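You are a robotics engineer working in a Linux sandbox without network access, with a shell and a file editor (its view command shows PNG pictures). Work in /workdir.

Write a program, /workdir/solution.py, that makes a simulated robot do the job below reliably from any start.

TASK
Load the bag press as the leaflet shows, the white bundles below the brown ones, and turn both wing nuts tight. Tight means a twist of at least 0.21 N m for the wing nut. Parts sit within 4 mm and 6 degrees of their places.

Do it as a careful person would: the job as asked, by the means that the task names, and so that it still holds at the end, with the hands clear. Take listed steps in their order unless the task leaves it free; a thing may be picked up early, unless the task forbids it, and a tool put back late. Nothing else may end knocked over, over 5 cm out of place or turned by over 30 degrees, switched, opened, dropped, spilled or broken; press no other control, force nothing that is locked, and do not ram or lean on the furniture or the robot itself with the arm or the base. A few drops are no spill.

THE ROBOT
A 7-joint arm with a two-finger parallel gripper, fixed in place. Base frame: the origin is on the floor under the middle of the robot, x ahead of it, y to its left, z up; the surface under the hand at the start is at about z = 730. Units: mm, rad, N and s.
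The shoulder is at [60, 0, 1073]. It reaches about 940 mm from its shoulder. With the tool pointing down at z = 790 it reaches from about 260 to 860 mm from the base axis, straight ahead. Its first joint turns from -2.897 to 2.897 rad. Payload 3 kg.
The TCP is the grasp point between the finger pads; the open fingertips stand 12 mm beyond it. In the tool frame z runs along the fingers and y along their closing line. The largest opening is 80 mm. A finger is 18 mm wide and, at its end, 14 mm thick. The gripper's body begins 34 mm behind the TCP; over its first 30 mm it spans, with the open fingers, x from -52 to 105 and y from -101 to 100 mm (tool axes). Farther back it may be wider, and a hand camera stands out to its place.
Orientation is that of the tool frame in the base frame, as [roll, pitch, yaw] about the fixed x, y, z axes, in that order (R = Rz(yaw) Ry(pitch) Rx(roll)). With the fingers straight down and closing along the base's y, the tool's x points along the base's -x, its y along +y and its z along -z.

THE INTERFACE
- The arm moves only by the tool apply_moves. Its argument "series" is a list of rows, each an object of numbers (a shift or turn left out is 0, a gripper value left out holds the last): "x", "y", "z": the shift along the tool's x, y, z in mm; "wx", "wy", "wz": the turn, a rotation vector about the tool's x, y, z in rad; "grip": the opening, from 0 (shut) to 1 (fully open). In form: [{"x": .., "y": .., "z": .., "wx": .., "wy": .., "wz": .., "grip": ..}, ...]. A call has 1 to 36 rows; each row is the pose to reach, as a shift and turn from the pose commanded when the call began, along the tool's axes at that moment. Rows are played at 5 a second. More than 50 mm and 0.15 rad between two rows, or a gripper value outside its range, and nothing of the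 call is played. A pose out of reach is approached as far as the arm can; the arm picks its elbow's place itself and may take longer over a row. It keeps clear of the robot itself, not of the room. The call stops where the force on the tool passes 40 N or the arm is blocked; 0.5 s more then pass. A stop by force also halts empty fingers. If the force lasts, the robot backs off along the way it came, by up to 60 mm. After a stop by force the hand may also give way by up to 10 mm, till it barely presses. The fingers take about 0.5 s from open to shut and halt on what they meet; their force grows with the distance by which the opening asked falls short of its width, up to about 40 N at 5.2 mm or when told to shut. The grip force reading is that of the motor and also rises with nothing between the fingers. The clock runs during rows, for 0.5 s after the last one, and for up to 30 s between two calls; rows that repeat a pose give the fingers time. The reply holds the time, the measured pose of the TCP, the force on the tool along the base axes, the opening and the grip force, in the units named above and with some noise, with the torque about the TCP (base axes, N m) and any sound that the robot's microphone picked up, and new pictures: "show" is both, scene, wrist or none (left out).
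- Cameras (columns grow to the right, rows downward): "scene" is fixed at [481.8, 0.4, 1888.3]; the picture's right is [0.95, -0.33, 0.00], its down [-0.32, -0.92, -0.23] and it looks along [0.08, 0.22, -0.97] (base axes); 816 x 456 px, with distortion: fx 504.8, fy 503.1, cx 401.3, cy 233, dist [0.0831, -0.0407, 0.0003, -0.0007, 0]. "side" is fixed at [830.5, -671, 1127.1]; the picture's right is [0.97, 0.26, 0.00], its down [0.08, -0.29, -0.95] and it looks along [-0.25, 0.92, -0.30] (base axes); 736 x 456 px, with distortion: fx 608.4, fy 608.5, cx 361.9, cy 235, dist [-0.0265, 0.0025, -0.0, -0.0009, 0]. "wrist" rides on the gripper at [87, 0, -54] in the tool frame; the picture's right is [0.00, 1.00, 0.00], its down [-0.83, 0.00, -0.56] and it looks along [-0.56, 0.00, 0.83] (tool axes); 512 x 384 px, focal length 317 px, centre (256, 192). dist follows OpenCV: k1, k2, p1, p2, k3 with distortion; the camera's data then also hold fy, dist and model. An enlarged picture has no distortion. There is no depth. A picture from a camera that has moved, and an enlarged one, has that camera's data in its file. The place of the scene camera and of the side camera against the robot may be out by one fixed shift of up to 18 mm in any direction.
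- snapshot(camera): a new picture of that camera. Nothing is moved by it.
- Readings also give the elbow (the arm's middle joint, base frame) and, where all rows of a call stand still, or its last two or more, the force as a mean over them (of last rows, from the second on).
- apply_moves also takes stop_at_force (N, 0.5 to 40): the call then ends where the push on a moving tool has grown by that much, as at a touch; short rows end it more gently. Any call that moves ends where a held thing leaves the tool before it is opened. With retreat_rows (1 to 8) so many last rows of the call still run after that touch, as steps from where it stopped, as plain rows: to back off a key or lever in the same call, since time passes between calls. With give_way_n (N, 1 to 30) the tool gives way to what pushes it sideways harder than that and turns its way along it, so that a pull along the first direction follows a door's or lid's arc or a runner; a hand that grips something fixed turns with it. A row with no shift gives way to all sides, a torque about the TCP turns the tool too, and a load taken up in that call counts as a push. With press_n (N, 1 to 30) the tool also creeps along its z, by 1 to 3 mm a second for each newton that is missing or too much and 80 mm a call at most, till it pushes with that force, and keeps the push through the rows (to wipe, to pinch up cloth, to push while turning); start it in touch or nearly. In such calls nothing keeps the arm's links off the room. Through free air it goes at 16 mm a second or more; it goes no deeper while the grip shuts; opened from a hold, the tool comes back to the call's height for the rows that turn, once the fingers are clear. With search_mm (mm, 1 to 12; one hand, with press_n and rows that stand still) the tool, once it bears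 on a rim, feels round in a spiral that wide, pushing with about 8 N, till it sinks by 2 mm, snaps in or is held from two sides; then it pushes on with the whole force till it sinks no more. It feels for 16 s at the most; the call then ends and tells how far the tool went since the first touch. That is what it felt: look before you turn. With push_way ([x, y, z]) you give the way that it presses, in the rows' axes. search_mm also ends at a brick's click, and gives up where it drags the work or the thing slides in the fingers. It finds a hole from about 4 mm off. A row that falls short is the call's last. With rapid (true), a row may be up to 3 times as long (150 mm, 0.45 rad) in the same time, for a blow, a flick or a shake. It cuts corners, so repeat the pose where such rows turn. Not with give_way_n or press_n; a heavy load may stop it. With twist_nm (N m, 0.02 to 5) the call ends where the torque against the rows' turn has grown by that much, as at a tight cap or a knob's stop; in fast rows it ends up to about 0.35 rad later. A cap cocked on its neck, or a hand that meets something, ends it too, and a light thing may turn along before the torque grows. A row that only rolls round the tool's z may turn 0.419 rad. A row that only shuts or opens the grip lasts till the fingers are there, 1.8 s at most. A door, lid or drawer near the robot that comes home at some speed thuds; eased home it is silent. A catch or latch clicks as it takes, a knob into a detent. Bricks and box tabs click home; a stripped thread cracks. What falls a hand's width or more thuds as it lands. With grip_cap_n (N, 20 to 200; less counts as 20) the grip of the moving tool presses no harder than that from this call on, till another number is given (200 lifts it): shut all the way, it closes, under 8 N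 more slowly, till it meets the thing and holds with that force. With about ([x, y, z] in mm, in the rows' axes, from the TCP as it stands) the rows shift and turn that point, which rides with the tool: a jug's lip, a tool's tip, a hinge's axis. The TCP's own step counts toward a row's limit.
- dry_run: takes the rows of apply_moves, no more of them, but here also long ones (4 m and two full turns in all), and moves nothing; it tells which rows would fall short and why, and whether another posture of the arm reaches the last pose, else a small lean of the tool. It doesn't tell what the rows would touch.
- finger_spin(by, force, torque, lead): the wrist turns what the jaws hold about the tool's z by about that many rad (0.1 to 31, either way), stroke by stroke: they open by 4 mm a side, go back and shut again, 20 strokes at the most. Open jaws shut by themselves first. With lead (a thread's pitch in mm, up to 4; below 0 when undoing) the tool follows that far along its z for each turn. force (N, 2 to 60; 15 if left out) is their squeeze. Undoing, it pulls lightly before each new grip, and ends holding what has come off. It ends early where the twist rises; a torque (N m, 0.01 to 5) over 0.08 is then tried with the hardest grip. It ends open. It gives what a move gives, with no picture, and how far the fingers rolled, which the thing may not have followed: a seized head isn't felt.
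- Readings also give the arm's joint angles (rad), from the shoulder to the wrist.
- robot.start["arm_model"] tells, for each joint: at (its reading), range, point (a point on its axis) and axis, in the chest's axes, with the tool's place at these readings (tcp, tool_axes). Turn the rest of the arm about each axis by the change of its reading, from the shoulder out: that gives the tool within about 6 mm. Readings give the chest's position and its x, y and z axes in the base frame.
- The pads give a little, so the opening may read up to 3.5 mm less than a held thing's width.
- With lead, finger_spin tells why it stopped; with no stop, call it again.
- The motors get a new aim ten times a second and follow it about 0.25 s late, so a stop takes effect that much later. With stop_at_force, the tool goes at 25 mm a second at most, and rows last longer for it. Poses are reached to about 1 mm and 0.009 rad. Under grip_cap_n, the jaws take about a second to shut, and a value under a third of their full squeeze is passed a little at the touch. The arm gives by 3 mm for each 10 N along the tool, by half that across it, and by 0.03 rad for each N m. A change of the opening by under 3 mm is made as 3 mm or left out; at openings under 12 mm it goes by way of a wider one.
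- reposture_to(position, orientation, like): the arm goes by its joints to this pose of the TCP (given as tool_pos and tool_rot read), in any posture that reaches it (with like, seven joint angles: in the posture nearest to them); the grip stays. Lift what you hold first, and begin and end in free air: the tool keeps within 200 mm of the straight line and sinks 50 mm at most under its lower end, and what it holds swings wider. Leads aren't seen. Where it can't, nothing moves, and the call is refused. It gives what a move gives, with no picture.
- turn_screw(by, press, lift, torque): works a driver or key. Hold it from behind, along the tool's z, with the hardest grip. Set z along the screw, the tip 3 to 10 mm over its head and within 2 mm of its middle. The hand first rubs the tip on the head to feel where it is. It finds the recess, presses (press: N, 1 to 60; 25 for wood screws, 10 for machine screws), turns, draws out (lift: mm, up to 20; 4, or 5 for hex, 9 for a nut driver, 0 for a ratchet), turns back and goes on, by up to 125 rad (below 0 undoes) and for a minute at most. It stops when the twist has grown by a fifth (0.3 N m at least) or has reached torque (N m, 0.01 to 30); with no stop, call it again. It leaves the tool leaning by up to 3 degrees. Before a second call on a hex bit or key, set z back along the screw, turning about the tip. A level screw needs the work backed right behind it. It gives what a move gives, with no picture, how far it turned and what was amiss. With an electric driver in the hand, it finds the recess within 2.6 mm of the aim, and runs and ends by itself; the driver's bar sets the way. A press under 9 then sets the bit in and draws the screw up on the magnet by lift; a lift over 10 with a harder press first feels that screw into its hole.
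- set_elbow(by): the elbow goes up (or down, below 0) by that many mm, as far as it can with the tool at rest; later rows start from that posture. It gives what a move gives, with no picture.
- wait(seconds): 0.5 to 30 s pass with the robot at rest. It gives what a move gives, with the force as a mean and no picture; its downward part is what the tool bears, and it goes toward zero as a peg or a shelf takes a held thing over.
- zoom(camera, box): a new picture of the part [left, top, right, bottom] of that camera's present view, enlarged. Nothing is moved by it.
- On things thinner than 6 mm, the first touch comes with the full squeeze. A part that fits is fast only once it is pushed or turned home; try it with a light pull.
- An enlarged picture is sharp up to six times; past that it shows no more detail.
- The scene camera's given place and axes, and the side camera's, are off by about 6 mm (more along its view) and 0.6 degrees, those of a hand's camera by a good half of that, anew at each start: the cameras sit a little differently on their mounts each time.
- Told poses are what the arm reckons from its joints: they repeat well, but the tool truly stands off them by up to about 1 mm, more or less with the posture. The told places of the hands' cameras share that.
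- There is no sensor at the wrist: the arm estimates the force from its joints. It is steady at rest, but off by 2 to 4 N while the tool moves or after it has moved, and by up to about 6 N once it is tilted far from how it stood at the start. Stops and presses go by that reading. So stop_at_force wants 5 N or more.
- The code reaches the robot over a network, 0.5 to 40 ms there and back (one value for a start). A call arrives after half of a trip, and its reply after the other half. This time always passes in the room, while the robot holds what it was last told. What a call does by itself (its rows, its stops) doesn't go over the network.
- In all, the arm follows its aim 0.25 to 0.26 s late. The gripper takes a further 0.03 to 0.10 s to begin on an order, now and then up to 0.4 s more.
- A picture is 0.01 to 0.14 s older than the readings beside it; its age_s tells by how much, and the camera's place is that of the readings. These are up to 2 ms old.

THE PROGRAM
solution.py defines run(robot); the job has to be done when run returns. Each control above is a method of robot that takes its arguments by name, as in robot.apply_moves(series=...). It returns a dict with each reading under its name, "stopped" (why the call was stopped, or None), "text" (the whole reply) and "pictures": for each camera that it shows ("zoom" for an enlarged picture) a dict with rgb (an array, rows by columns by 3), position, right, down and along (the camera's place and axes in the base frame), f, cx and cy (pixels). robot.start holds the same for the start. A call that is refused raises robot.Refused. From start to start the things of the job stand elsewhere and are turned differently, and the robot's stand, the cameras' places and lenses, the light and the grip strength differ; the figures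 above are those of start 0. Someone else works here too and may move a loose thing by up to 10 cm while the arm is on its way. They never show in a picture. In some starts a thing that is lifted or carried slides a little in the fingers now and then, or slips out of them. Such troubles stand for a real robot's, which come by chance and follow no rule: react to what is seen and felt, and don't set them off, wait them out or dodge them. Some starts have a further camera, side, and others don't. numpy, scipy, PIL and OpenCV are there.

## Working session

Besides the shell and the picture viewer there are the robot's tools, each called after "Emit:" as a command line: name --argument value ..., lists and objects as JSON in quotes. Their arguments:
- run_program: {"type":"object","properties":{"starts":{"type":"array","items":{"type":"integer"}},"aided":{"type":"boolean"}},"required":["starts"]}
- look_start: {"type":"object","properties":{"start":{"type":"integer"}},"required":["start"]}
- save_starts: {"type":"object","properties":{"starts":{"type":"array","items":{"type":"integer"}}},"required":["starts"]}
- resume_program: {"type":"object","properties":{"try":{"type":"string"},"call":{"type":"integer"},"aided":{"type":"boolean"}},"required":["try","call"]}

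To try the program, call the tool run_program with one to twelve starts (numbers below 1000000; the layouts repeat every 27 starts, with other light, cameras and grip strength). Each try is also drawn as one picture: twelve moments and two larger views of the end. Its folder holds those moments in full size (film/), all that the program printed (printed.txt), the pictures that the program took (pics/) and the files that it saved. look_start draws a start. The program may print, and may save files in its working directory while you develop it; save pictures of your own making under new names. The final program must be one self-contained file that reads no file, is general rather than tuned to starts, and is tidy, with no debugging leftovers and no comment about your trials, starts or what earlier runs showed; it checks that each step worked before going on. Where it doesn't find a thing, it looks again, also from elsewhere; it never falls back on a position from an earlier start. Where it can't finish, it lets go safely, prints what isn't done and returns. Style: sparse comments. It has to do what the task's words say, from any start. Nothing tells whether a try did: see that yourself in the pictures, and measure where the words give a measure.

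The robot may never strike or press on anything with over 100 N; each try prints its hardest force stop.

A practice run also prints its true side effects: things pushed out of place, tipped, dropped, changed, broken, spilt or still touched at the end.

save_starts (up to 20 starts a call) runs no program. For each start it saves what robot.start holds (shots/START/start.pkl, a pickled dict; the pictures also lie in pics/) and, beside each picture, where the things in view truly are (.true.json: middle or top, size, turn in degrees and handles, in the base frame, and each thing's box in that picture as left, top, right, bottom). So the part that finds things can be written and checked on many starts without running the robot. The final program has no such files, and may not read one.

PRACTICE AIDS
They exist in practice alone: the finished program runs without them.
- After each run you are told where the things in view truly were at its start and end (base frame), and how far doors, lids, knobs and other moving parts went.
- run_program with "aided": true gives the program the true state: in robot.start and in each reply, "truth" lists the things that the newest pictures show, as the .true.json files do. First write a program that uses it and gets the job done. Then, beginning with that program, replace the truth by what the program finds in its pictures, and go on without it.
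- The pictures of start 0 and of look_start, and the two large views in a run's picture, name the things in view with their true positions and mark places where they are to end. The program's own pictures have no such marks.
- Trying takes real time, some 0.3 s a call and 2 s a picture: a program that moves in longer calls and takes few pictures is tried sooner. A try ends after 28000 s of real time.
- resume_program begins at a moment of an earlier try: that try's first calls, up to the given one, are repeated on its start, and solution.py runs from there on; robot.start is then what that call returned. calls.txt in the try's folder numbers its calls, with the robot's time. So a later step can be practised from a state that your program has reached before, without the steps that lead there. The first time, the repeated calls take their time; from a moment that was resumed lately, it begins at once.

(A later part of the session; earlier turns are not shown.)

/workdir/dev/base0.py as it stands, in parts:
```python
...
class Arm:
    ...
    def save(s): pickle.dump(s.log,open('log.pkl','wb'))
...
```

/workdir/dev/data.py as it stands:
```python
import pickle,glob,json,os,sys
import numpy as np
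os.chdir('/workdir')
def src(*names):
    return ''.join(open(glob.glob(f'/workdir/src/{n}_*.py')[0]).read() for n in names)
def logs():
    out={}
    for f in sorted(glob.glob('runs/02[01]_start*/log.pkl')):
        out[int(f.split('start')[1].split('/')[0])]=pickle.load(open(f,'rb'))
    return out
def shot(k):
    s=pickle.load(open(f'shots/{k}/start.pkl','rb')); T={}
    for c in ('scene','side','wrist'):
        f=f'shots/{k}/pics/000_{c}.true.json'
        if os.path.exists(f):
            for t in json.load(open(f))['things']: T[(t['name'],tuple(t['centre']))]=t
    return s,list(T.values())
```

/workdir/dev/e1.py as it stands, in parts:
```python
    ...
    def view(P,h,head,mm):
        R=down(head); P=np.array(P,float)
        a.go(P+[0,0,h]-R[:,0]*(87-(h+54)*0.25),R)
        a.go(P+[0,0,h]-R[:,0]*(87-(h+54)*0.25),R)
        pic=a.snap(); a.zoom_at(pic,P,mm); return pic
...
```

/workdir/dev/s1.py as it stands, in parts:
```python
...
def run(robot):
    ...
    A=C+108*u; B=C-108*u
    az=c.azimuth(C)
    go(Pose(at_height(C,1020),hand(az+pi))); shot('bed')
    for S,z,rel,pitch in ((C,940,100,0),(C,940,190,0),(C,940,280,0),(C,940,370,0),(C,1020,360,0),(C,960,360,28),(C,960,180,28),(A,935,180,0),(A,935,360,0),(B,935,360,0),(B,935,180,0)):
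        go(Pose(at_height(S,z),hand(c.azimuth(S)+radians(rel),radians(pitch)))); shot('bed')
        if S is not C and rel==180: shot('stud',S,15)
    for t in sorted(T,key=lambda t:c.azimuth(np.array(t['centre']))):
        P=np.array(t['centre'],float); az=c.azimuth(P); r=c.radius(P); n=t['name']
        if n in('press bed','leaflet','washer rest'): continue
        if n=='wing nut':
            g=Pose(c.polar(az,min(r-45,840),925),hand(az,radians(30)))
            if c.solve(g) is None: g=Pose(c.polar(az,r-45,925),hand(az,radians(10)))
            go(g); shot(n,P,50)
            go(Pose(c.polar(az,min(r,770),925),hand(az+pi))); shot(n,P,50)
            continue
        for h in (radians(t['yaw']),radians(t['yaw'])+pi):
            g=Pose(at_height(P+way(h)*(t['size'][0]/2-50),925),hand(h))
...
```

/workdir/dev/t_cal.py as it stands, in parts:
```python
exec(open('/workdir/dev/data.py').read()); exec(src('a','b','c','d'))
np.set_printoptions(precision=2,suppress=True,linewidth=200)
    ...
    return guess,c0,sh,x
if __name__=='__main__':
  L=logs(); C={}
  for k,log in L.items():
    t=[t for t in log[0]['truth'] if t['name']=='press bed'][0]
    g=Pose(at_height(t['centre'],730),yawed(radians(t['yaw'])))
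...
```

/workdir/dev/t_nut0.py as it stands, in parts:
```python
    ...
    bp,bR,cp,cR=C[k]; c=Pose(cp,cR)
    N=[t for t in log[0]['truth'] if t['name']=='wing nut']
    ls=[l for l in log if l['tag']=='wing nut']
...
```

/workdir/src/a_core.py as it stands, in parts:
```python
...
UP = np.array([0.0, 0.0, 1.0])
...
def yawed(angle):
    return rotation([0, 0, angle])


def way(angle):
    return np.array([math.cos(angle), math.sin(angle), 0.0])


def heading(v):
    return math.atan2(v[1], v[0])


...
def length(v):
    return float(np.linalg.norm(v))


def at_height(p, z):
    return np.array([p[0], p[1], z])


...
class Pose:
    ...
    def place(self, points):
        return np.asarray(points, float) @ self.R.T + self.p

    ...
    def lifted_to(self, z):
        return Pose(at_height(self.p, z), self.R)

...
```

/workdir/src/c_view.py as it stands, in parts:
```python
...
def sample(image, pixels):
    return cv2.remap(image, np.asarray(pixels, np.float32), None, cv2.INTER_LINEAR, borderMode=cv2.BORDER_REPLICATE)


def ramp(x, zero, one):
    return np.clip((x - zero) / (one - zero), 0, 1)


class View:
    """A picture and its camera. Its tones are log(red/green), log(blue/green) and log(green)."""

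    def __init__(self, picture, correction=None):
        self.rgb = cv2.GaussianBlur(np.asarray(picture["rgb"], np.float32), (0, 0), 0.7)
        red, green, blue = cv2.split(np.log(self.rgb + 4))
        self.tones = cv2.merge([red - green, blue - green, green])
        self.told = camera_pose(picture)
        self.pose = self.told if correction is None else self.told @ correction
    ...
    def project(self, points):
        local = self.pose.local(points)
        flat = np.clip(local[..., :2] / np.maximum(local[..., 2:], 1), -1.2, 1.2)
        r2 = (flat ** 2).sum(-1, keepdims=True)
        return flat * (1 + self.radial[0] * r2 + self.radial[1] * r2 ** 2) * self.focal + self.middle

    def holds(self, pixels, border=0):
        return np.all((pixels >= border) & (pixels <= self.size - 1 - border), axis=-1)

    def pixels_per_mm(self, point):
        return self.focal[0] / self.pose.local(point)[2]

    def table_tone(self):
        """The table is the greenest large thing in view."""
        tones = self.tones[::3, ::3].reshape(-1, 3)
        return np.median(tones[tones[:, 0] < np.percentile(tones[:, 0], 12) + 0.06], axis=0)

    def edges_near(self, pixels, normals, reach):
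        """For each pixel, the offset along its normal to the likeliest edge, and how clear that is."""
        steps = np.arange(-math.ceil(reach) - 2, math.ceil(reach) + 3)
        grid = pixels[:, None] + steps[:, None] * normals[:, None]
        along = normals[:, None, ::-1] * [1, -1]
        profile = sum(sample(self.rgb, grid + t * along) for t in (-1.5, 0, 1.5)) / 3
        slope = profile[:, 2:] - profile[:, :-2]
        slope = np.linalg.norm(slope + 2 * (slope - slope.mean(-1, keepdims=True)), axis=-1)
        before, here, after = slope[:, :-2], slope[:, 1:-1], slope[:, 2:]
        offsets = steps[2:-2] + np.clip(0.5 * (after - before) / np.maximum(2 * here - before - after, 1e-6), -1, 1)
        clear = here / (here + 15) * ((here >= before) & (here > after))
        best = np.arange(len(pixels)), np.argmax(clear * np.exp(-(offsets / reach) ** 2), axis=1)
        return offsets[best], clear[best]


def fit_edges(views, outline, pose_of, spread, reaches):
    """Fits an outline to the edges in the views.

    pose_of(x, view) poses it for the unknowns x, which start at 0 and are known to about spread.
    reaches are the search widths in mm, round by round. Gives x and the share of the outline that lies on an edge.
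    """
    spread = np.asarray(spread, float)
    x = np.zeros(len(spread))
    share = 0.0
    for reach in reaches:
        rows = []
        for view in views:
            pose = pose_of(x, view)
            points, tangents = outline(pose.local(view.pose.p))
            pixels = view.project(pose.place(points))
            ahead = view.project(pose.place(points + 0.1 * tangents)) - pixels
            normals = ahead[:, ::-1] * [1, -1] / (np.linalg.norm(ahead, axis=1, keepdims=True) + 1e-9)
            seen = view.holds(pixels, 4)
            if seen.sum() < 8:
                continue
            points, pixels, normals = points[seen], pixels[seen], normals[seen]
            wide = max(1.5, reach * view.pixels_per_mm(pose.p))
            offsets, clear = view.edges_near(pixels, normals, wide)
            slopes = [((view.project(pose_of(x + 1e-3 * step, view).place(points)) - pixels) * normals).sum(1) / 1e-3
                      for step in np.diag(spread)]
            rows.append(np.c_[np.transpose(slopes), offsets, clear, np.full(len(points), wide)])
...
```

View /workdir/tmp/m1.png

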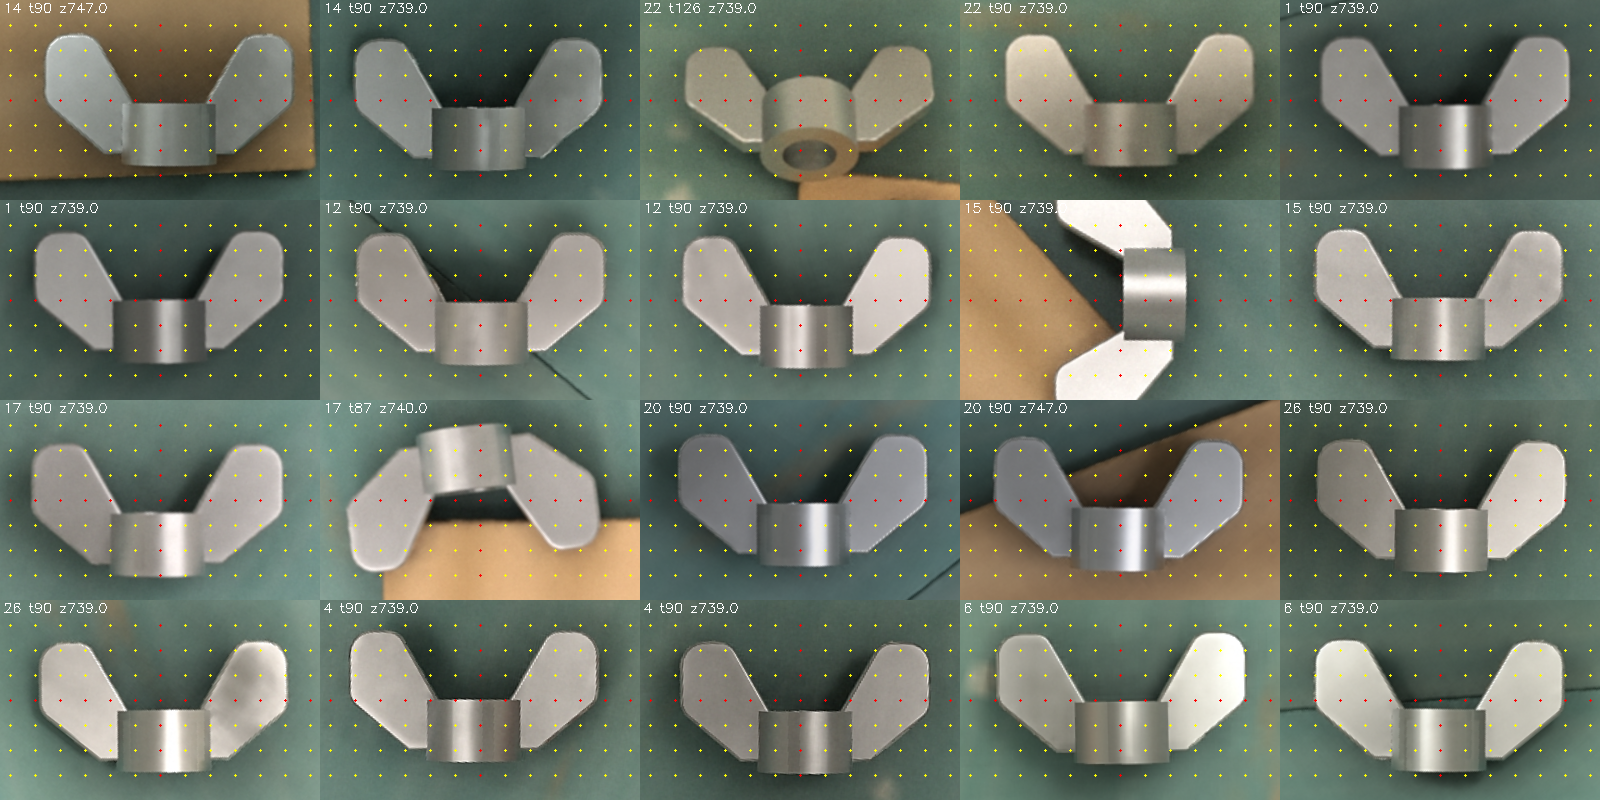

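```bash
cd /workdir && python3 - <<'E'
s=open('src/c_view.py').read()
s=s.replace('''    def edges_near(self''','''    def on_level(self, pixel, z):
        ray = self.pose.R @ np.r_[(pixel - self.middle) / self.focal, 1]
        return self.pose.p + ray * (z - self.pose.p[2]) / ray[2]

    def edges_near(self''')
s=s.replace('''def fit_edges(views''','''def drawn(view, outline, pose):
    """An outline's points, with their pixels and their normals in the picture."""
    points, tangents = outline(pose.local(view.pose.p))
    pixels = view.project(pose.place(points))
    ahead = view.project(pose.place(points + 0.1 * tangents)) - pixels
    return points, pixels, ahead[:, ::-1] * [1, -1] / (np.linalg.norm(ahead, axis=1, keepdims=True) + 1e-9)


def search_edges(view, outline, guesses, reach, grain):
    """Slides each guess over the picture, up to reach mm and level; gives (score, pose) pairs, the best first."""
    scale = min(1.0, 1 / (grain * view.pixels_per_mm(guesses[0].p)))
    small = cv2.resize(view.rgb, None, fx=scale, fy=scale, interpolation=cv2.INTER_AREA)
    gx, gy = (cv2.Sobel(small, cv2.CV_32F, *d, scale=0.25) for d in ((1, 0), (0, 1)))
    slopes = [edge_strength(gx * math.cos(a) + gy * math.sin(a)) for a in np.arange(12) * pi / 12]
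    n = math.ceil(reach * scale * view.pixels_per_mm(guesses[0].p))
    maps = np.array([np.pad(cv2.GaussianBlur(np.maximum(here - across, 0) / (here + 12), (0, 0), 0.8), 2 * n + 1)
                     for here, across in zip(slopes, slopes[6:] + slopes[:6])])
    windows = np.lib.stride_tricks.sliding_window_view(maps, (2 * n + 1, 2 * n + 1), axis=(1, 2))
    found = []
    for guess in guesses:
        _, pixels, normals = drawn(view, outline, guess)
        bins = np.round(np.arctan2(normals[:, 1], normals[:, 0]) * 12 / pi).astype(int) % 12
        corners = np.round((pixels + 0.5) * scale - 0.5).astype(int) + n + 1
        u, v = np.clip(corners, 0, np.array(windows.shape[2:0:-1]) - 1).T
        _, score, _, shift = cv2.minMaxLoc(windows[bins, v, u].mean(0))
        pixel = view.project(guess.p) + (np.array(shift) - n) / scale
        found.append((score, Pose(view.on_level(pixel, guess.p[2]), guess.R)))
    return sorted(found, key=lambda pair: -pair[0])


def fit_edges(views''')
s=s.replace('''            points, tangents = outline(pose.local(view.pose.p))
            pixels = view.project(pose.place(points))
            ahead = view.project(pose.place(points + 0.1 * tangents)) - pixels
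            normals = ahead[:, ::-1] * [1, -1] / (np.linalg.norm(ahead, axis=1, keepdims=True) + 1e-9)
            seen''','''            points, pixels, normals = drawn(view, outline, pose)
            seen''')
s=s.replace('''        slope = profile[:, 2:] - profile[:, :-2]
        slope = np.linalg.norm(slope + 2 * (slope - slope.mean(-1, keepdims=True)), axis=-1)
''','''        slope = edge_strength(profile[:, 2:] - profile[:, :-2])
''')
s=s.replace('''class View:''','''def edge_strength(change):
    """The size of a change of colour, with hue counting more than brightness."""
    return np.linalg.norm(3 * change - 2 * change.mean(-1, keepdims=True), axis=-1)


class View:''')
open('src/c_view.py','w').write(s)
E
cat > src/d_models.py <<'E'
# ---------------------------------------------------------------- the parts
# Each has its origin under its middle. An outline gives the points and tangents of the edges that an eye sees.

TABLE = 730.0
STUD_X = 108.0
STUD_HEIGHT = 142.0
SIZES = {
    "bed": (270, 90, 14), "white bundle": (160, 54, 16), "brown bundle": (160, 54, 16), "board": (256, 56, 10),
    "beam": (256, 56, 22), "rest": (200, 60, 8), "washer": (30, 30, 4), "nut": (18, 50, 26),
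}
ORDER = ("white bundle", "board", "white bundle", "board", "brown bundle", "board", "brown bundle", "beam")
WING = np.array([(7, 2.7), (12.3, 2.7), (24, 11.8), (24.8, 14.5), (24.8, 22), (23.6, 24.8), (21, 26), (17.5, 26),
                 (15, 24.3), (7, 11)])
WING_NORMALS = np.array([(b - a)[::-1] * [1, -1] / length(b - a) for a, b in zip(WING, WING[1:])])
HUB_RADIUS, HUB_HEIGHT, BORE_RADIUS = 9.0, 12.3, 5.2


def segment(a, b, gap=5.0):
    a, b = np.array(a, float), np.array(b, float)
    n = max(1, round(length(b - a) / gap))
    return a + np.outer((np.arange(n) + 0.5) / n, b - a), np.tile((b - a) / length(b - a), (n, 1))


def circle(middle, radius, n, facing=0.0, half=pi):
    angles = facing + half * ((np.arange(n) + 0.5) * 2 / n - 1)
    cos, sin = np.cos(angles), np.sin(angles)
    return middle + radius * np.c_[cos, sin, np.zeros(n)], np.c_[-sin, cos, np.zeros(n)]


def flanks(middle, radius, bottom, top, eye, gap):
    """The two lines that bound an upright cylinder."""
    toward = eye - middle
    angle = math.acos(min(1, radius / max(length(toward[:2]), 1e-6)))
    feet = [middle + radius * way(heading(toward) + side * angle) for side in (-1, 1)]
    return [segment(at_height(foot, bottom), at_height(foot, top), gap) for foot in feet]


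def joined(pieces):
    return np.vstack([piece[0] for piece in pieces]), np.vstack([piece[1] for piece in pieces])


def slab_outline(kind, eye):
    half = np.array(SIZES[kind]) / 2
    top = 2 * half[2]
    pieces = []
    for axis, side in product((0, 1), (-1, 1)):
        face_shows = side * eye[axis] > half[axis]
        ends = np.zeros((2, 3))
        ends[:, axis] = side * half[axis]
        ends[:, 1 - axis] = np.array([-1, 1]) * (half[1 - axis] - 3)
        ends[:, 2] = 0 if face_shows and kind in ("bed", "beam") else top
        pieces.append(segment(*ends, gap=8))
    if kind in ("board", "beam"):
        pieces += [circle(np.array([x, 0, top]), 6.2, 20) for x in (-STUD_X, STUD_X)]
    if "bundle" in kind:
        pieces += [segment((x, -24, top), (x, 24, top), 4) for x in (-13, 13)]
    return joined(pieces)


def stud_outline(eye):
    """With the origin in the middle of the tip."""
    tip = np.zeros(3)
    return joined([circle(tip, 4, 24), circle(-1.5 * UP, 5, 16, heading(eye), 1.8), *flanks(tip, 5, -7, -1.5, eye, 1)])


def washer_outline(eye):
    return joined([circle(4 * UP, 15, 48), circle(4 * UP, 5.5, 24), circle(0 * UP, 15, 14, heading(eye), 1.2)])


def inside_nut(points):
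    x, y, z = np.moveaxis(np.abs(points) * [1, 1, 0] + points * UP, -1, 0)
    r = np.hypot(x, y)
    hub = (r < HUB_RADIUS - 0.2) & (r > BORE_RADIUS + 0.2) & (z > 0.2) & (z < HUB_HEIGHT - 0.2)
    depth = np.stack([y, z], -1) @ WING_NORMALS.T - (WING[:-1] * WING_NORMALS).sum(1)
    return hub | ((x < 1.5) & (y > 7) & (depth.max(-1) < -0.3))


def nut_outline(eye):
    pieces = flanks(np.zeros(3), HUB_RADIUS, 0.5, HUB_HEIGHT - 0.5, eye, 1.5)
    for z, faces_eye in ((0, eye[2] < 0), (HUB_HEIGHT, eye[2] > HUB_HEIGHT)):
        pieces.append(circle(z * UP, HUB_RADIUS, 32))
        if faces_eye:
            pieces.append(circle(z * UP, BORE_RADIUS, 20))
    for side, face in product((-1, 1), (-1, 1)):
        for a, b, normal in zip(WING, WING[1:], WING_NORMALS):
            rim_shows = normal @ ((side * eye[1], eye[2]) - a) > 0
            if rim_shows != (face * eye[0] > 2):
                pieces.append(segment((1.6 * face, side * a[0], a[1]), (1.6 * face, side * b[0], b[1]), 1.6))
    points, tangents = joined(pieces)
    rays = eye - points
    rays /= np.linalg.norm(rays, axis=1, keepdims=True)
    seen = ~inside_nut(points[:, None] + np.arange(0, 30, 1.5)[:, None] * rays[:, None]).any(1)
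    return points[seen], tangents[seen]


E
cat > src/e_find.py <<'E'
# ---------------------------------------------------------------- finding things by colour and size

COLOURS = {"table": (0, 0), "grey": (0.22, 0.04), "wood": (0.36, -0.24), "red": (0.95, -0.14)}
COLOUR_OF = {"bed": "grey", "white bundle": "grey", "brown bundle": "wood", "board": "wood", "rest": "wood",
             "beam": "red"}


@dataclass(eq=False)
class Thing:
    kind: str
    pose: Pose
    score: float = 1.0


class Plan:
    """A view redrawn from straight above at one level, as maps of where each colour is."""

    def __init__(self, view, middle, half, level, grain):
        self.middle, self.grain, self.n = at_height(middle, level), grain, round(half / grain)
        steps = np.arange(-self.n, self.n + 1) * grain
        x, y = np.meshgrid(steps, steps)
        self.points = self.middle + np.dstack([x, y, np.zeros_like(x)])
        pixels = view.project(self.points)
        tones = sample(view.tones, pixels) - view.table_tone()
        nearest = np.argmin([np.hypot(tones[..., 0] - a, tones[..., 1] - b) for a, b in COLOURS.values()], axis=0)
        self.maps = {name: np.float32((nearest == i) & view.holds(pixels)) for i, name in enumerate(COLOURS)}
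        self.light = tones[..., 2]

    def best(self, score, angles, count, spacing):
        """The best places for a pattern. score(mean) rates it; mean(colour, x0, x1, y0, y1) averages over a box."""
        size = (2 * self.n + 1,) * 2
        top, top_angle = np.full(size, -np.inf, np.float32), np.zeros(size, np.float32)
        for angle in angles:
            turn = cv2.getRotationMatrix2D((self.n, self.n), math.degrees(angle), 1)
            turned = {}

            def mean(colour, x0, x1, y0, y1):
                if colour not in turned:
                    turned[colour] = cv2.warpAffine(self.maps[colour], turn, size)
                box = [2 * round((d / self.grain - 1) / 2) + 1 for d in (x1 - x0, y1 - y0)]
                shift = np.array([[1, 0, -(x0 + x1) / 2 / self.grain], [0, 1, -(y0 + y1) / 2 / self.grain]])
                return cv2.warpAffine(cv2.blur(turned[colour], box), shift, size)

            rated = cv2.warpAffine(score(mean), turn, size, flags=cv2.INTER_LINEAR | cv2.WARP_INVERSE_MAP)
            top_angle[rated > top] = angle
            top = np.maximum(top, rated)
        found = []
        for _ in range(count):
            _, value, _, (u, v) = cv2.minMaxLoc(top)
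            found.append((value, Pose(self.points[v, u], yawed(float(top_angle[v, u])))))
            cv2.circle(top, (u, v), round(spacing / self.grain), -1.0, -1)
        return found


def find_slabs(view, kind, middle, half, grain, count, base=TABLE):
    x, y, height = np.array(SIZES[kind]) * [0.5, 0.5, 1]
    colour = COLOUR_OF[kind]
    plan = Plan(view, middle, half, base + height, grain)
    if kind == "bed":
        plan.maps[colour] *= ramp(plan.light, 0.3, 0)
    ends = [(x + 2, x + 12, -y, y), (-x - 12, -x - 2, -y, y)]
    sides = [(-x, x, y + 2, y + 12), (-x, x, -y - 12, -y - 2)]

    def score(mean):
        around = sum(mean("table", *box) for box in ends + sides) / 4
        return mean(colour, -x, x, -y, y) - np.maximum(*(mean(colour, *box) for box in ends)) - 0.5 * (1 - around)

    found = plan.best(score, np.radians(np.arange(0, 180, 3)), count, 45)
    return [Thing(kind, pose.lifted_to(base), value) for value, pose in found if value > 0.45]


def find_leaflet(view, middle):
    """Its pose has the origin in the middle of its foot, and y pointing behind it."""
    def score(mean):
        beside = mean("table", 230, 260, 0, 30) + mean("table", -260, -230, 0, 30)
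        return np.minimum(1 - mean("table", -205, 205, 0, 20), mean("table", -205, 205, -20, 0)) \
            + 0.25 * beside - mean("table", -200, 200, 20, 150) - 0.5

    plan = Plan(view, middle, 900, TABLE, 4)
    _, rough = plan.best(score, np.radians(np.arange(0, 360, 6)), 1, 0)[0]
    value, pose = Plan(view, rough.p, 340, TABLE, 2).best(score, rough.yaw + np.radians(np.arange(-5, 5.5)), 1, 0)[0]
    return [Thing("leaflet", pose, value)] if value > 0.55 else []


def over(thing, points, margin):
    local = np.abs(thing.pose.local(points))
    return (local[..., 0] < SIZES[thing.kind][0] / 2 + margin) & (local[..., 1] < SIZES[thing.kind][1] / 2 + margin)


def find_metal(view, middle, half, grain, known):
    """Small grey things, as (score, point) pairs."""
    plan = Plan(view, middle, half, TABLE + 14, grain)
    grey = plan.maps["grey"]
    for thing in known:
        if COLOUR_OF.get(thing.kind) == "grey":
            grey[over(thing, plan.points, 6)] = 0
    radius = grain * np.hypot(*np.meshgrid(*[np.arange(-round(50 / grain), round(50 / grain) + 1)] * 2))
    core, ring = np.float32(ramp(radius, 24, 10)), np.float32((radius > 32) & (radius < 48))
    inner = cv2.filter2D(grey, -1, core / core.sum())
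    rated = inner - 1.5 * (1 - cv2.filter2D(plan.maps["table"] + plan.maps["wood"] + plan.maps["red"]
                                            + (plan.maps["grey"] != grey), -1, ring / ring.sum()))
    found = []
    while True:
        _, value, _, (u, v) = cv2.minMaxLoc(rated)
        if value < 0.12:
            return found
        found.append((value, plan.points[v, u]))
        cv2.circle(rated, (u, v), round(32 / grain), -1.0, -1)


def find_all(view):
    middle = view.on_level(view.middle, TABLE)
    things = find_leaflet(view, middle)
    wanted = {kind: ORDER.count(kind) or 1 for kind in COLOUR_OF}
    slabs = [thing for kind, count in wanted.items() for thing in find_slabs(view, kind, middle, 850, 3, count + 2)]
    for thing in sorted(slabs, key=lambda thing: -thing.score):
        if wanted[thing.kind] and not any(over(other, thing.pose.p, 10) for other in things if other.kind in SIZES):
            wanted[thing.kind] -= 1
            things.append(thing)
    return things + [Thing("metal", Pose(point, np.eye(3)), value)
                     for value, point in find_metal(view, middle, 850, 2, things)]


E
cat > dev/t_find.py <<'E'
exec(open('/workdir/dev/data.py').read()); exec(src('a','b','c','d','e'))
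import time
from PIL import Image
NAME={'press bed':'bed','white bag bundle':'white bundle','brown bag bundle':'brown bundle','press board':'board','press beam':'beam','washer rest':'rest','washer':'metal','wing nut':'metal'}
def show(v,things):
    im=v.rgb.astype(np.uint8).copy()
    for t in things:
        x,y,h=np.array(SIZES.get(t.kind,(420,20,0) if t.kind=='leaflet' else (40,40,0)))*[.5,.5,1]
        px=v.project(t.pose.place([[-x,-y,h],[x,-y,h],[x,y,h],[-x,y,h]]))
        cv2.polylines(im,[px.round().astype(np.int32)],True,(255,0,255)); cv2.putText(im,f'{t.kind[:2]}{t.score:.2f}',tuple(int(c) for c in px[0]),0,.4,(255,255,0))
    return im
if __name__=='__main__':
  L=logs(); ims=[]
  for k,log in L.items():
    v=View(log[0]['pic']); t0=time.time(); F=find_all(v); dt=time.time()-t0
    out=[]; used=set()
    for t in log[0]['truth']:
        if t['name'] not in NAME: continue
        c=[f for f in F if f.kind==NAME[t['name']] and length((f.pose.p-t['centre'])[:2])<40]
        if c: f=min(c,key=lambda f:length((f.pose.p-t['centre'])[:2])); used.add(f); out.append(f"{f.kind[:2]}{f.score:.2f}/{length((f.pose.p-t['centre'])[:2]):.0f}")
        else: out.append('MISS '+t['name'])
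    print(k,round(dt,1),' '.join(out),'extra',[(f.kind,round(f.score,2)) for f in F if f not in used])
    ims.append(show(v,F))
  Image.fromarray(np.vstack([np.hstack(ims[i:i+2]) for i in (0,2,4)])).save('tmp/m1.png')
E
python3 dev/t_find.py
```

```text
14 4.3 be0.96/7 wh0.88/10 bo0.86/7 wh0.89/9 bo0.85/8 br0.91/7 bo0.79/9 br0.94/9 be0.78/6 me0.46/8 me0.45/11 me0.57/8 me0.54/11 extra [('leaflet', 0.98), ('rest', 0.72), ('metal', 0.54), ('metal', 0.52), ('metal', 0.5), ('metal', 0.46), ('metal', 0.46), ('metal', 0.44), ('metal', 0.38), ('metal', 0.37), ('metal', 0.36), ('metal', 0.36), ('metal', 0.35), ('metal', 0.35), ('metal', 0.35), ('metal', 0.34), ('metal', 0.34), ('metal', 0.34), ('metal', 0.33), ('metal', 0.33), ('metal', 0.32), ('metal', 0.31), ('metal', 0.3), ('metal', 0.28), ('metal', 0.27), ('metal', 0.26), ('metal', 0.26), ('metal', 0.23), ('metal', 0.23), ('metal', 0.21), ('metal', 0.2), ('metal', 0.19), ('metal', 0.18), ('metal', 0.18), ('metal', 0.17), ('metal', 0.17), ('metal', 0.16), ('metal', 0.16), ('metal', 0.15), ('metal', 0.14), ('metal', 0.14), ('metal', 0.14), ('metal', 0.14), ('metal', 0.13), ('metal', 0.13), ('metal', 0.13), ('metal', 0.13), ('metal', 0.13), ('metal', 0.13), ('metal', 0.12)]
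22 4.3 be0.94/32 wh0.87/27 bo0.88/36 wh0.92/34 bo0.87/37 br0.89/30 MISS press board br0.90/27 be0.73/34 me0.44/35 me0.45/22 me0.50/32 me0.45/30 extra [('leaflet', 0.93), ('board', 0.85), ('rest', 0.73), ('metal', 0.52), ('metal', 0.5), ('metal', 0.5), ('metal', 0.48), ('metal', 0.46), ('metal', 0.4), ('metal', 0.37), ('metal', 0.35), ('metal', 0.35), ('metal', 0.35), ('metal', 0.35), ('metal', 0.35), ('metal', 0.35), ('metal', 0.33), ('metal', 0.3), ('metal', 0.3), ('metal', 0.29), ('metal', 0.28), ('metal', 0.26), ('metal', 0.25), ('metal', 0.24), ('metal', 0.23), ('metal', 0.21), ('metal', 0.21), ('metal', 0.21), ('metal', 0.2), ('metal', 0.2), ('metal', 0.18), ('metal', 0.17), ('metal', 0.16), ('metal', 0.16), ('metal', 0.15), ('metal', 0.15), ('metal', 0.14), ('metal', 0.14), ('metal', 0.14), ('metal', 0.14), ('metal', 0.13), ('metal', 0.13), ('metal', 0.13), ('metal', 0.13)]
1 4.3 be0.99/29 wh0.85/28 bo0.80/27 wh0.79/28 bo0.86/27 br0.92/28 MISS press board br0.89/28 be0.72/28 me0.36/24 me0.38/29 me0.63/26 me0.61/31 extra [('leaflet', 0.99), ('rest', 0.72), ('board', 0.67), ('metal', 0.55), ('metal', 0.53), ('metal', 0.53), ('metal', 0.51), ('metal', 0.44), ('metal', 0.42), ('metal', 0.41), ('metal', 0.36), ('metal', 0.35), ('metal', 0.35), ('metal', 0.35), ('metal', 0.31), ('metal', 0.31), ('metal', 0.3), ('metal', 0.29), ('metal', 0.29), ('metal', 0.29), ('metal', 0.27), ('metal', 0.27), ('metal', 0.26), ('metal', 0.25), ('metal', 0.25), ('metal', 0.25), ('metal', 0.24), ('metal', 0.23), ('metal', 0.22), ('metal', 0.21), ('metal', 0.21), ('metal', 0.19), ('metal', 0.18), ('metal', 0.18), ('metal', 0.18), ('metal', 0.17), ('metal', 0.17), ('metal', 0.16), ('metal', 0.16), ('metal', 0.15), ('metal', 0.15), ('metal', 0.15), ('metal', 0.14), ('metal', 0.13), ('metal',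 0.13), ('metal', 0.13), ('metal', 0.13), ('metal', 0.12), ('metal', 0.12)]
12 4.3 be0.95/14 wh0.89/16 bo0.89/16 wh0.94/12 bo0.87/16 br0.86/12 bo0.80/18 br0.90/10 be0.77/14 me0.45/19 me0.43/16 me0.56/12 me0.57/10 extra [('leaflet', 0.97), ('rest', 0.74), ('metal', 0.54), ('metal', 0.53), ('metal', 0.5), ('metal', 0.5), ('metal', 0.48), ('metal', 0.41), ('metal', 0.36), ('metal', 0.36), ('metal', 0.36), ('metal', 0.36), ('metal', 0.34), ('metal', 0.34), ('metal', 0.33), ('metal', 0.3), ('metal', 0.3), ('metal', 0.28), ('metal', 0.25), ('metal', 0.24), ('metal', 0.24), ('metal', 0.23), ('metal', 0.23), ('metal', 0.22), ('metal', 0.22), ('metal', 0.22), ('metal', 0.21), ('metal', 0.2), ('metal', 0.19), ('metal', 0.19), ('metal', 0.17), ('metal', 0.15), ('metal', 0.15), ('metal', 0.15), ('metal', 0.14)]
15 4.4 be0.86/13 wh0.90/14 bo0.89/12 wh0.84/14 bo0.77/16 br0.91/12 bo0.81/14 br0.91/14 be0.78/9 me0.48/8 me0.48/14 me0.61/15 me0.58/10 extra [('leaflet', 0.98), ('rest', 0.67), ('metal', 0.53), ('metal', 0.49), ('metal', 0.49), ('metal', 0.49), ('metal', 0.39), ('metal', 0.39), ('metal', 0.37), ('metal', 0.36), ('metal', 0.35), ('metal', 0.35), ('metal', 0.34), ('metal', 0.34), ('metal', 0.34), ('metal', 0.33), ('metal', 0.3), ('metal', 0.3), ('metal', 0.29), ('metal', 0.28), ('metal', 0.28), ('metal', 0.26), ('metal', 0.24), ('metal', 0.23), ('metal', 0.22), ('metal', 0.21), ('metal', 0.21), ('metal', 0.21), ('metal', 0.19), ('metal', 0.18), ('metal', 0.17), ('metal', 0.17), ('metal', 0.16), ('metal', 0.16), ('metal', 0.14), ('metal', 0.13), ('metal', 0.13), ('metal', 0.13), ('metal', 0.12), ('metal', 0.12), ('metal', 0.12)]
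17 4.8 be0.89/15 wh0.88/9 bo0.78/17 wh0.81/14 bo0.79/20 br0.79/8 bo0.69/21 br0.84/11 be0.69/16 me0.48/8 me0.46/14 me0.55/7 me0.59/10 extra [('leaflet', 0.97), ('rest', 0.61), ('metal', 0.54), ('metal', 0.54), ('metal', 0.51), ('metal', 0.49), ('metal', 0.47), ('metal', 0.38), ('metal', 0.36), ('metal', 0.35), ('metal', 0.35), ('metal', 0.35), ('metal', 0.35), ('metal', 0.34), ('metal', 0.34), ('metal', 0.33), ('metal', 0.31), ('metal', 0.3), ('metal', 0.3), ('metal', 0.28), ('metal', 0.28), ('metal', 0.25), ('metal', 0.23), ('metal', 0.22), ('metal', 0.22), ('metal', 0.2), ('metal', 0.2), ('metal', 0.2), ('metal', 0.19), ('metal', 0.19), ('metal', 0.19), ('metal', 0.18), ('metal', 0.18), ('metal', 0.17), ('metal', 0.17), ('metal', 0.17), ('metal', 0.16), ('metal', 0.16), ('metal', 0.16), ('metal', 0.16), ('metal', 0.15), ('metal', 0.15), ('metal', 0.15), ('metal', 0.14), ('metal', 0.14), ('metal', 0.13), ('metal', 0.13), ('metal', 0.13), ('metal', 0.13), ('metal', 0.12)]
20 4.4 be0.88/11 wh0.82/11 bo0.87/12 wh0.82/14 bo0.80/10 br0.83/9 bo0.80/12 br0.84/12 be0.71/12 me0.40/15 me0.49/9 me0.65/11 me0.62/14 extra [('leaflet', 0.99), ('rest', 0.59), ('metal', 0.48), ('metal', 0.43), ('metal', 0.39), ('metal', 0.37), ('metal', 0.36), ('metal', 0.36), ('metal', 0.36), ('metal', 0.35), ('metal', 0.35), ('metal', 0.34), ('metal', 0.34), ('metal', 0.33), ('metal', 0.33), ('metal', 0.32), ('metal', 0.32), ('metal', 0.3), ('metal', 0.3), ('metal', 0.29), ('metal', 0.25), ('metal', 0.24), ('metal', 0.23), ('metal', 0.23), ('metal', 0.23), ('metal', 0.21), ('metal', 0.2), ('metal', 0.19), ('metal', 0.19), ('metal', 0.18), ('metal', 0.17), ('metal', 0.17), ('metal', 0.16), ('metal', 0.16), ('metal', 0.16), ('metal', 0.16), ('metal', 0.16), ('metal', 0.16), ('metal', 0.15), ('metal', 0.15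), ('metal', 0.15), ('metal', 0.14), ('metal', 0.14), ('metal', 0.14), ('metal', 0.14), ('metal', 0.14), ('metal', 0.14), ('metal', 0.13), ('metal', 0.13), ('metal', 0.13), ('metal', 0.13), ('metal', 0.13), ('metal', 0.13), ('metal', 0.12), ('metal', 0.12), ('metal', 0.12), ('metal', 0.12)]
26 4.0 be0.97/15 wh0.92/17 bo0.91/12 wh0.92/11 bo0.84/11 br0.93/16 bo0.83/10 br0.92/16 be0.79/16 me0.44/15 me0.45/12 me0.56/18 me0.57/17 extra [('leaflet', 1.0), ('rest', 0.74), ('metal', 0.52), ('metal', 0.52), ('metal', 0.49), ('metal', 0.47), ('metal', 0.45), ('metal', 0.39), ('metal', 0.36), ('metal', 0.36), ('metal', 0.35), ('metal', 0.35), ('metal', 0.35), ('metal', 0.34), ('metal', 0.31), ('metal', 0.31), ('metal', 0.29), ('metal', 0.28), ('metal', 0.28), ('metal', 0.27), ('metal', 0.27), ('metal', 0.26), ('metal', 0.26), ('metal', 0.26), ('metal', 0.25), ('metal', 0.24), ('metal', 0.24), ('metal', 0.23), ('metal', 0.23), ('metal', 0.22), ('metal', 0.21), ('metal', 0.2), ('metal', 0.19), ('metal', 0.19), ('metal', 0.19), ('metal', 0.19), ('metal', 0.17), ('metal', 0.17), ('metal', 0.17), ('metal', 0.16), ('metal', 0.15), ('metal', 0.15), ('metal', 0.13), ('metal', 0.12), ('metal', 0.12), ('metal', 0.12), ('metal', 0.12)]
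4 4.7 be0.90/31 wh0.92/29 bo0.91/32 wh0.78/28 bo0.89/32 br0.91/31 bo0.89/33 br0.82/31 be0.75/36 me0.41/26 me0.43/28 me0.56/36 me0.56/31 extra [('leaflet', 0.97), ('rest', 0.76), ('metal', 0.62), ('metal', 0.54), ('metal', 0.52), ('metal', 0.51), ('metal', 0.48), ('metal', 0.47), ('metal', 0.41), ('metal', 0.38), ('metal', 0.38), ('metal', 0.38), ('metal', 0.37), ('metal', 0.36), ('metal', 0.36), ('metal', 0.35), ('metal', 0.35), ('metal', 0.35), ('metal', 0.35), ('metal', 0.34), ('metal', 0.33), ('metal', 0.31), ('metal', 0.3), ('metal', 0.27), ('metal', 0.27), ('metal', 0.26), ('metal', 0.25), ('metal', 0.25), ('metal', 0.25), ('metal', 0.24), ('metal', 0.24), ('metal', 0.24), ('metal', 0.23), ('metal', 0.22), ('metal', 0.21), ('metal', 0.21), ('metal', 0.19), ('metal', 0.19), ('metal', 0.18), ('metal', 0.17), ('metal', 0.17), ('metal', 0.16), ('metal', 0.16), ('metal', 0.15), ('metal', 0.14), ('metal', 0.14), ('metal', 0.14), ('metal', 0.13), ('metal', 0.13), ('metal', 0.12), ('metal', 0.12)]
6 5.0 be0.97/3 wh0.95/2 bo0.90/3 wh0.96/3 bo0.86/4 br0.91/2 bo0.91/5 br0.92/3 be0.73/4 me0.45/9 me0.37/2 me0.55/4 me0.48/3 extra [('leaflet', 0.98), ('rest', 0.74), ('metal', 0.69), ('metal', 0.65), ('metal', 0.57), ('metal', 0.53), ('metal', 0.52), ('metal', 0.52), ('metal', 0.51), ('metal', 0.51), ('metal', 0.51), ('metal', 0.49), ('metal', 0.47), ('metal', 0.46), ('metal', 0.45), ('metal', 0.44), ('metal', 0.38), ('metal', 0.36), ('metal', 0.35), ('metal', 0.35), ('metal', 0.35), ('metal', 0.34), ('metal', 0.34), ('metal', 0.34), ('metal', 0.32), ('metal', 0.32), ('metal', 0.31), ('metal', 0.31), ('metal', 0.28), ('metal', 0.27), ('metal', 0.27), ('metal', 0.27), ('metal', 0.26), ('metal', 0.25), ('metal', 0.25), ('metal', 0.25), ('metal', 0.25), ('metal', 0.24), ('metal', 0.24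), ('metal', 0.23), ('metal', 0.21), ('metal', 0.18), ('metal', 0.16), ('metal', 0.16), ('metal', 0.15), ('metal', 0.15), ('metal', 0.15), ('metal', 0.15), ('metal', 0.13), ('metal', 0.13)]
```

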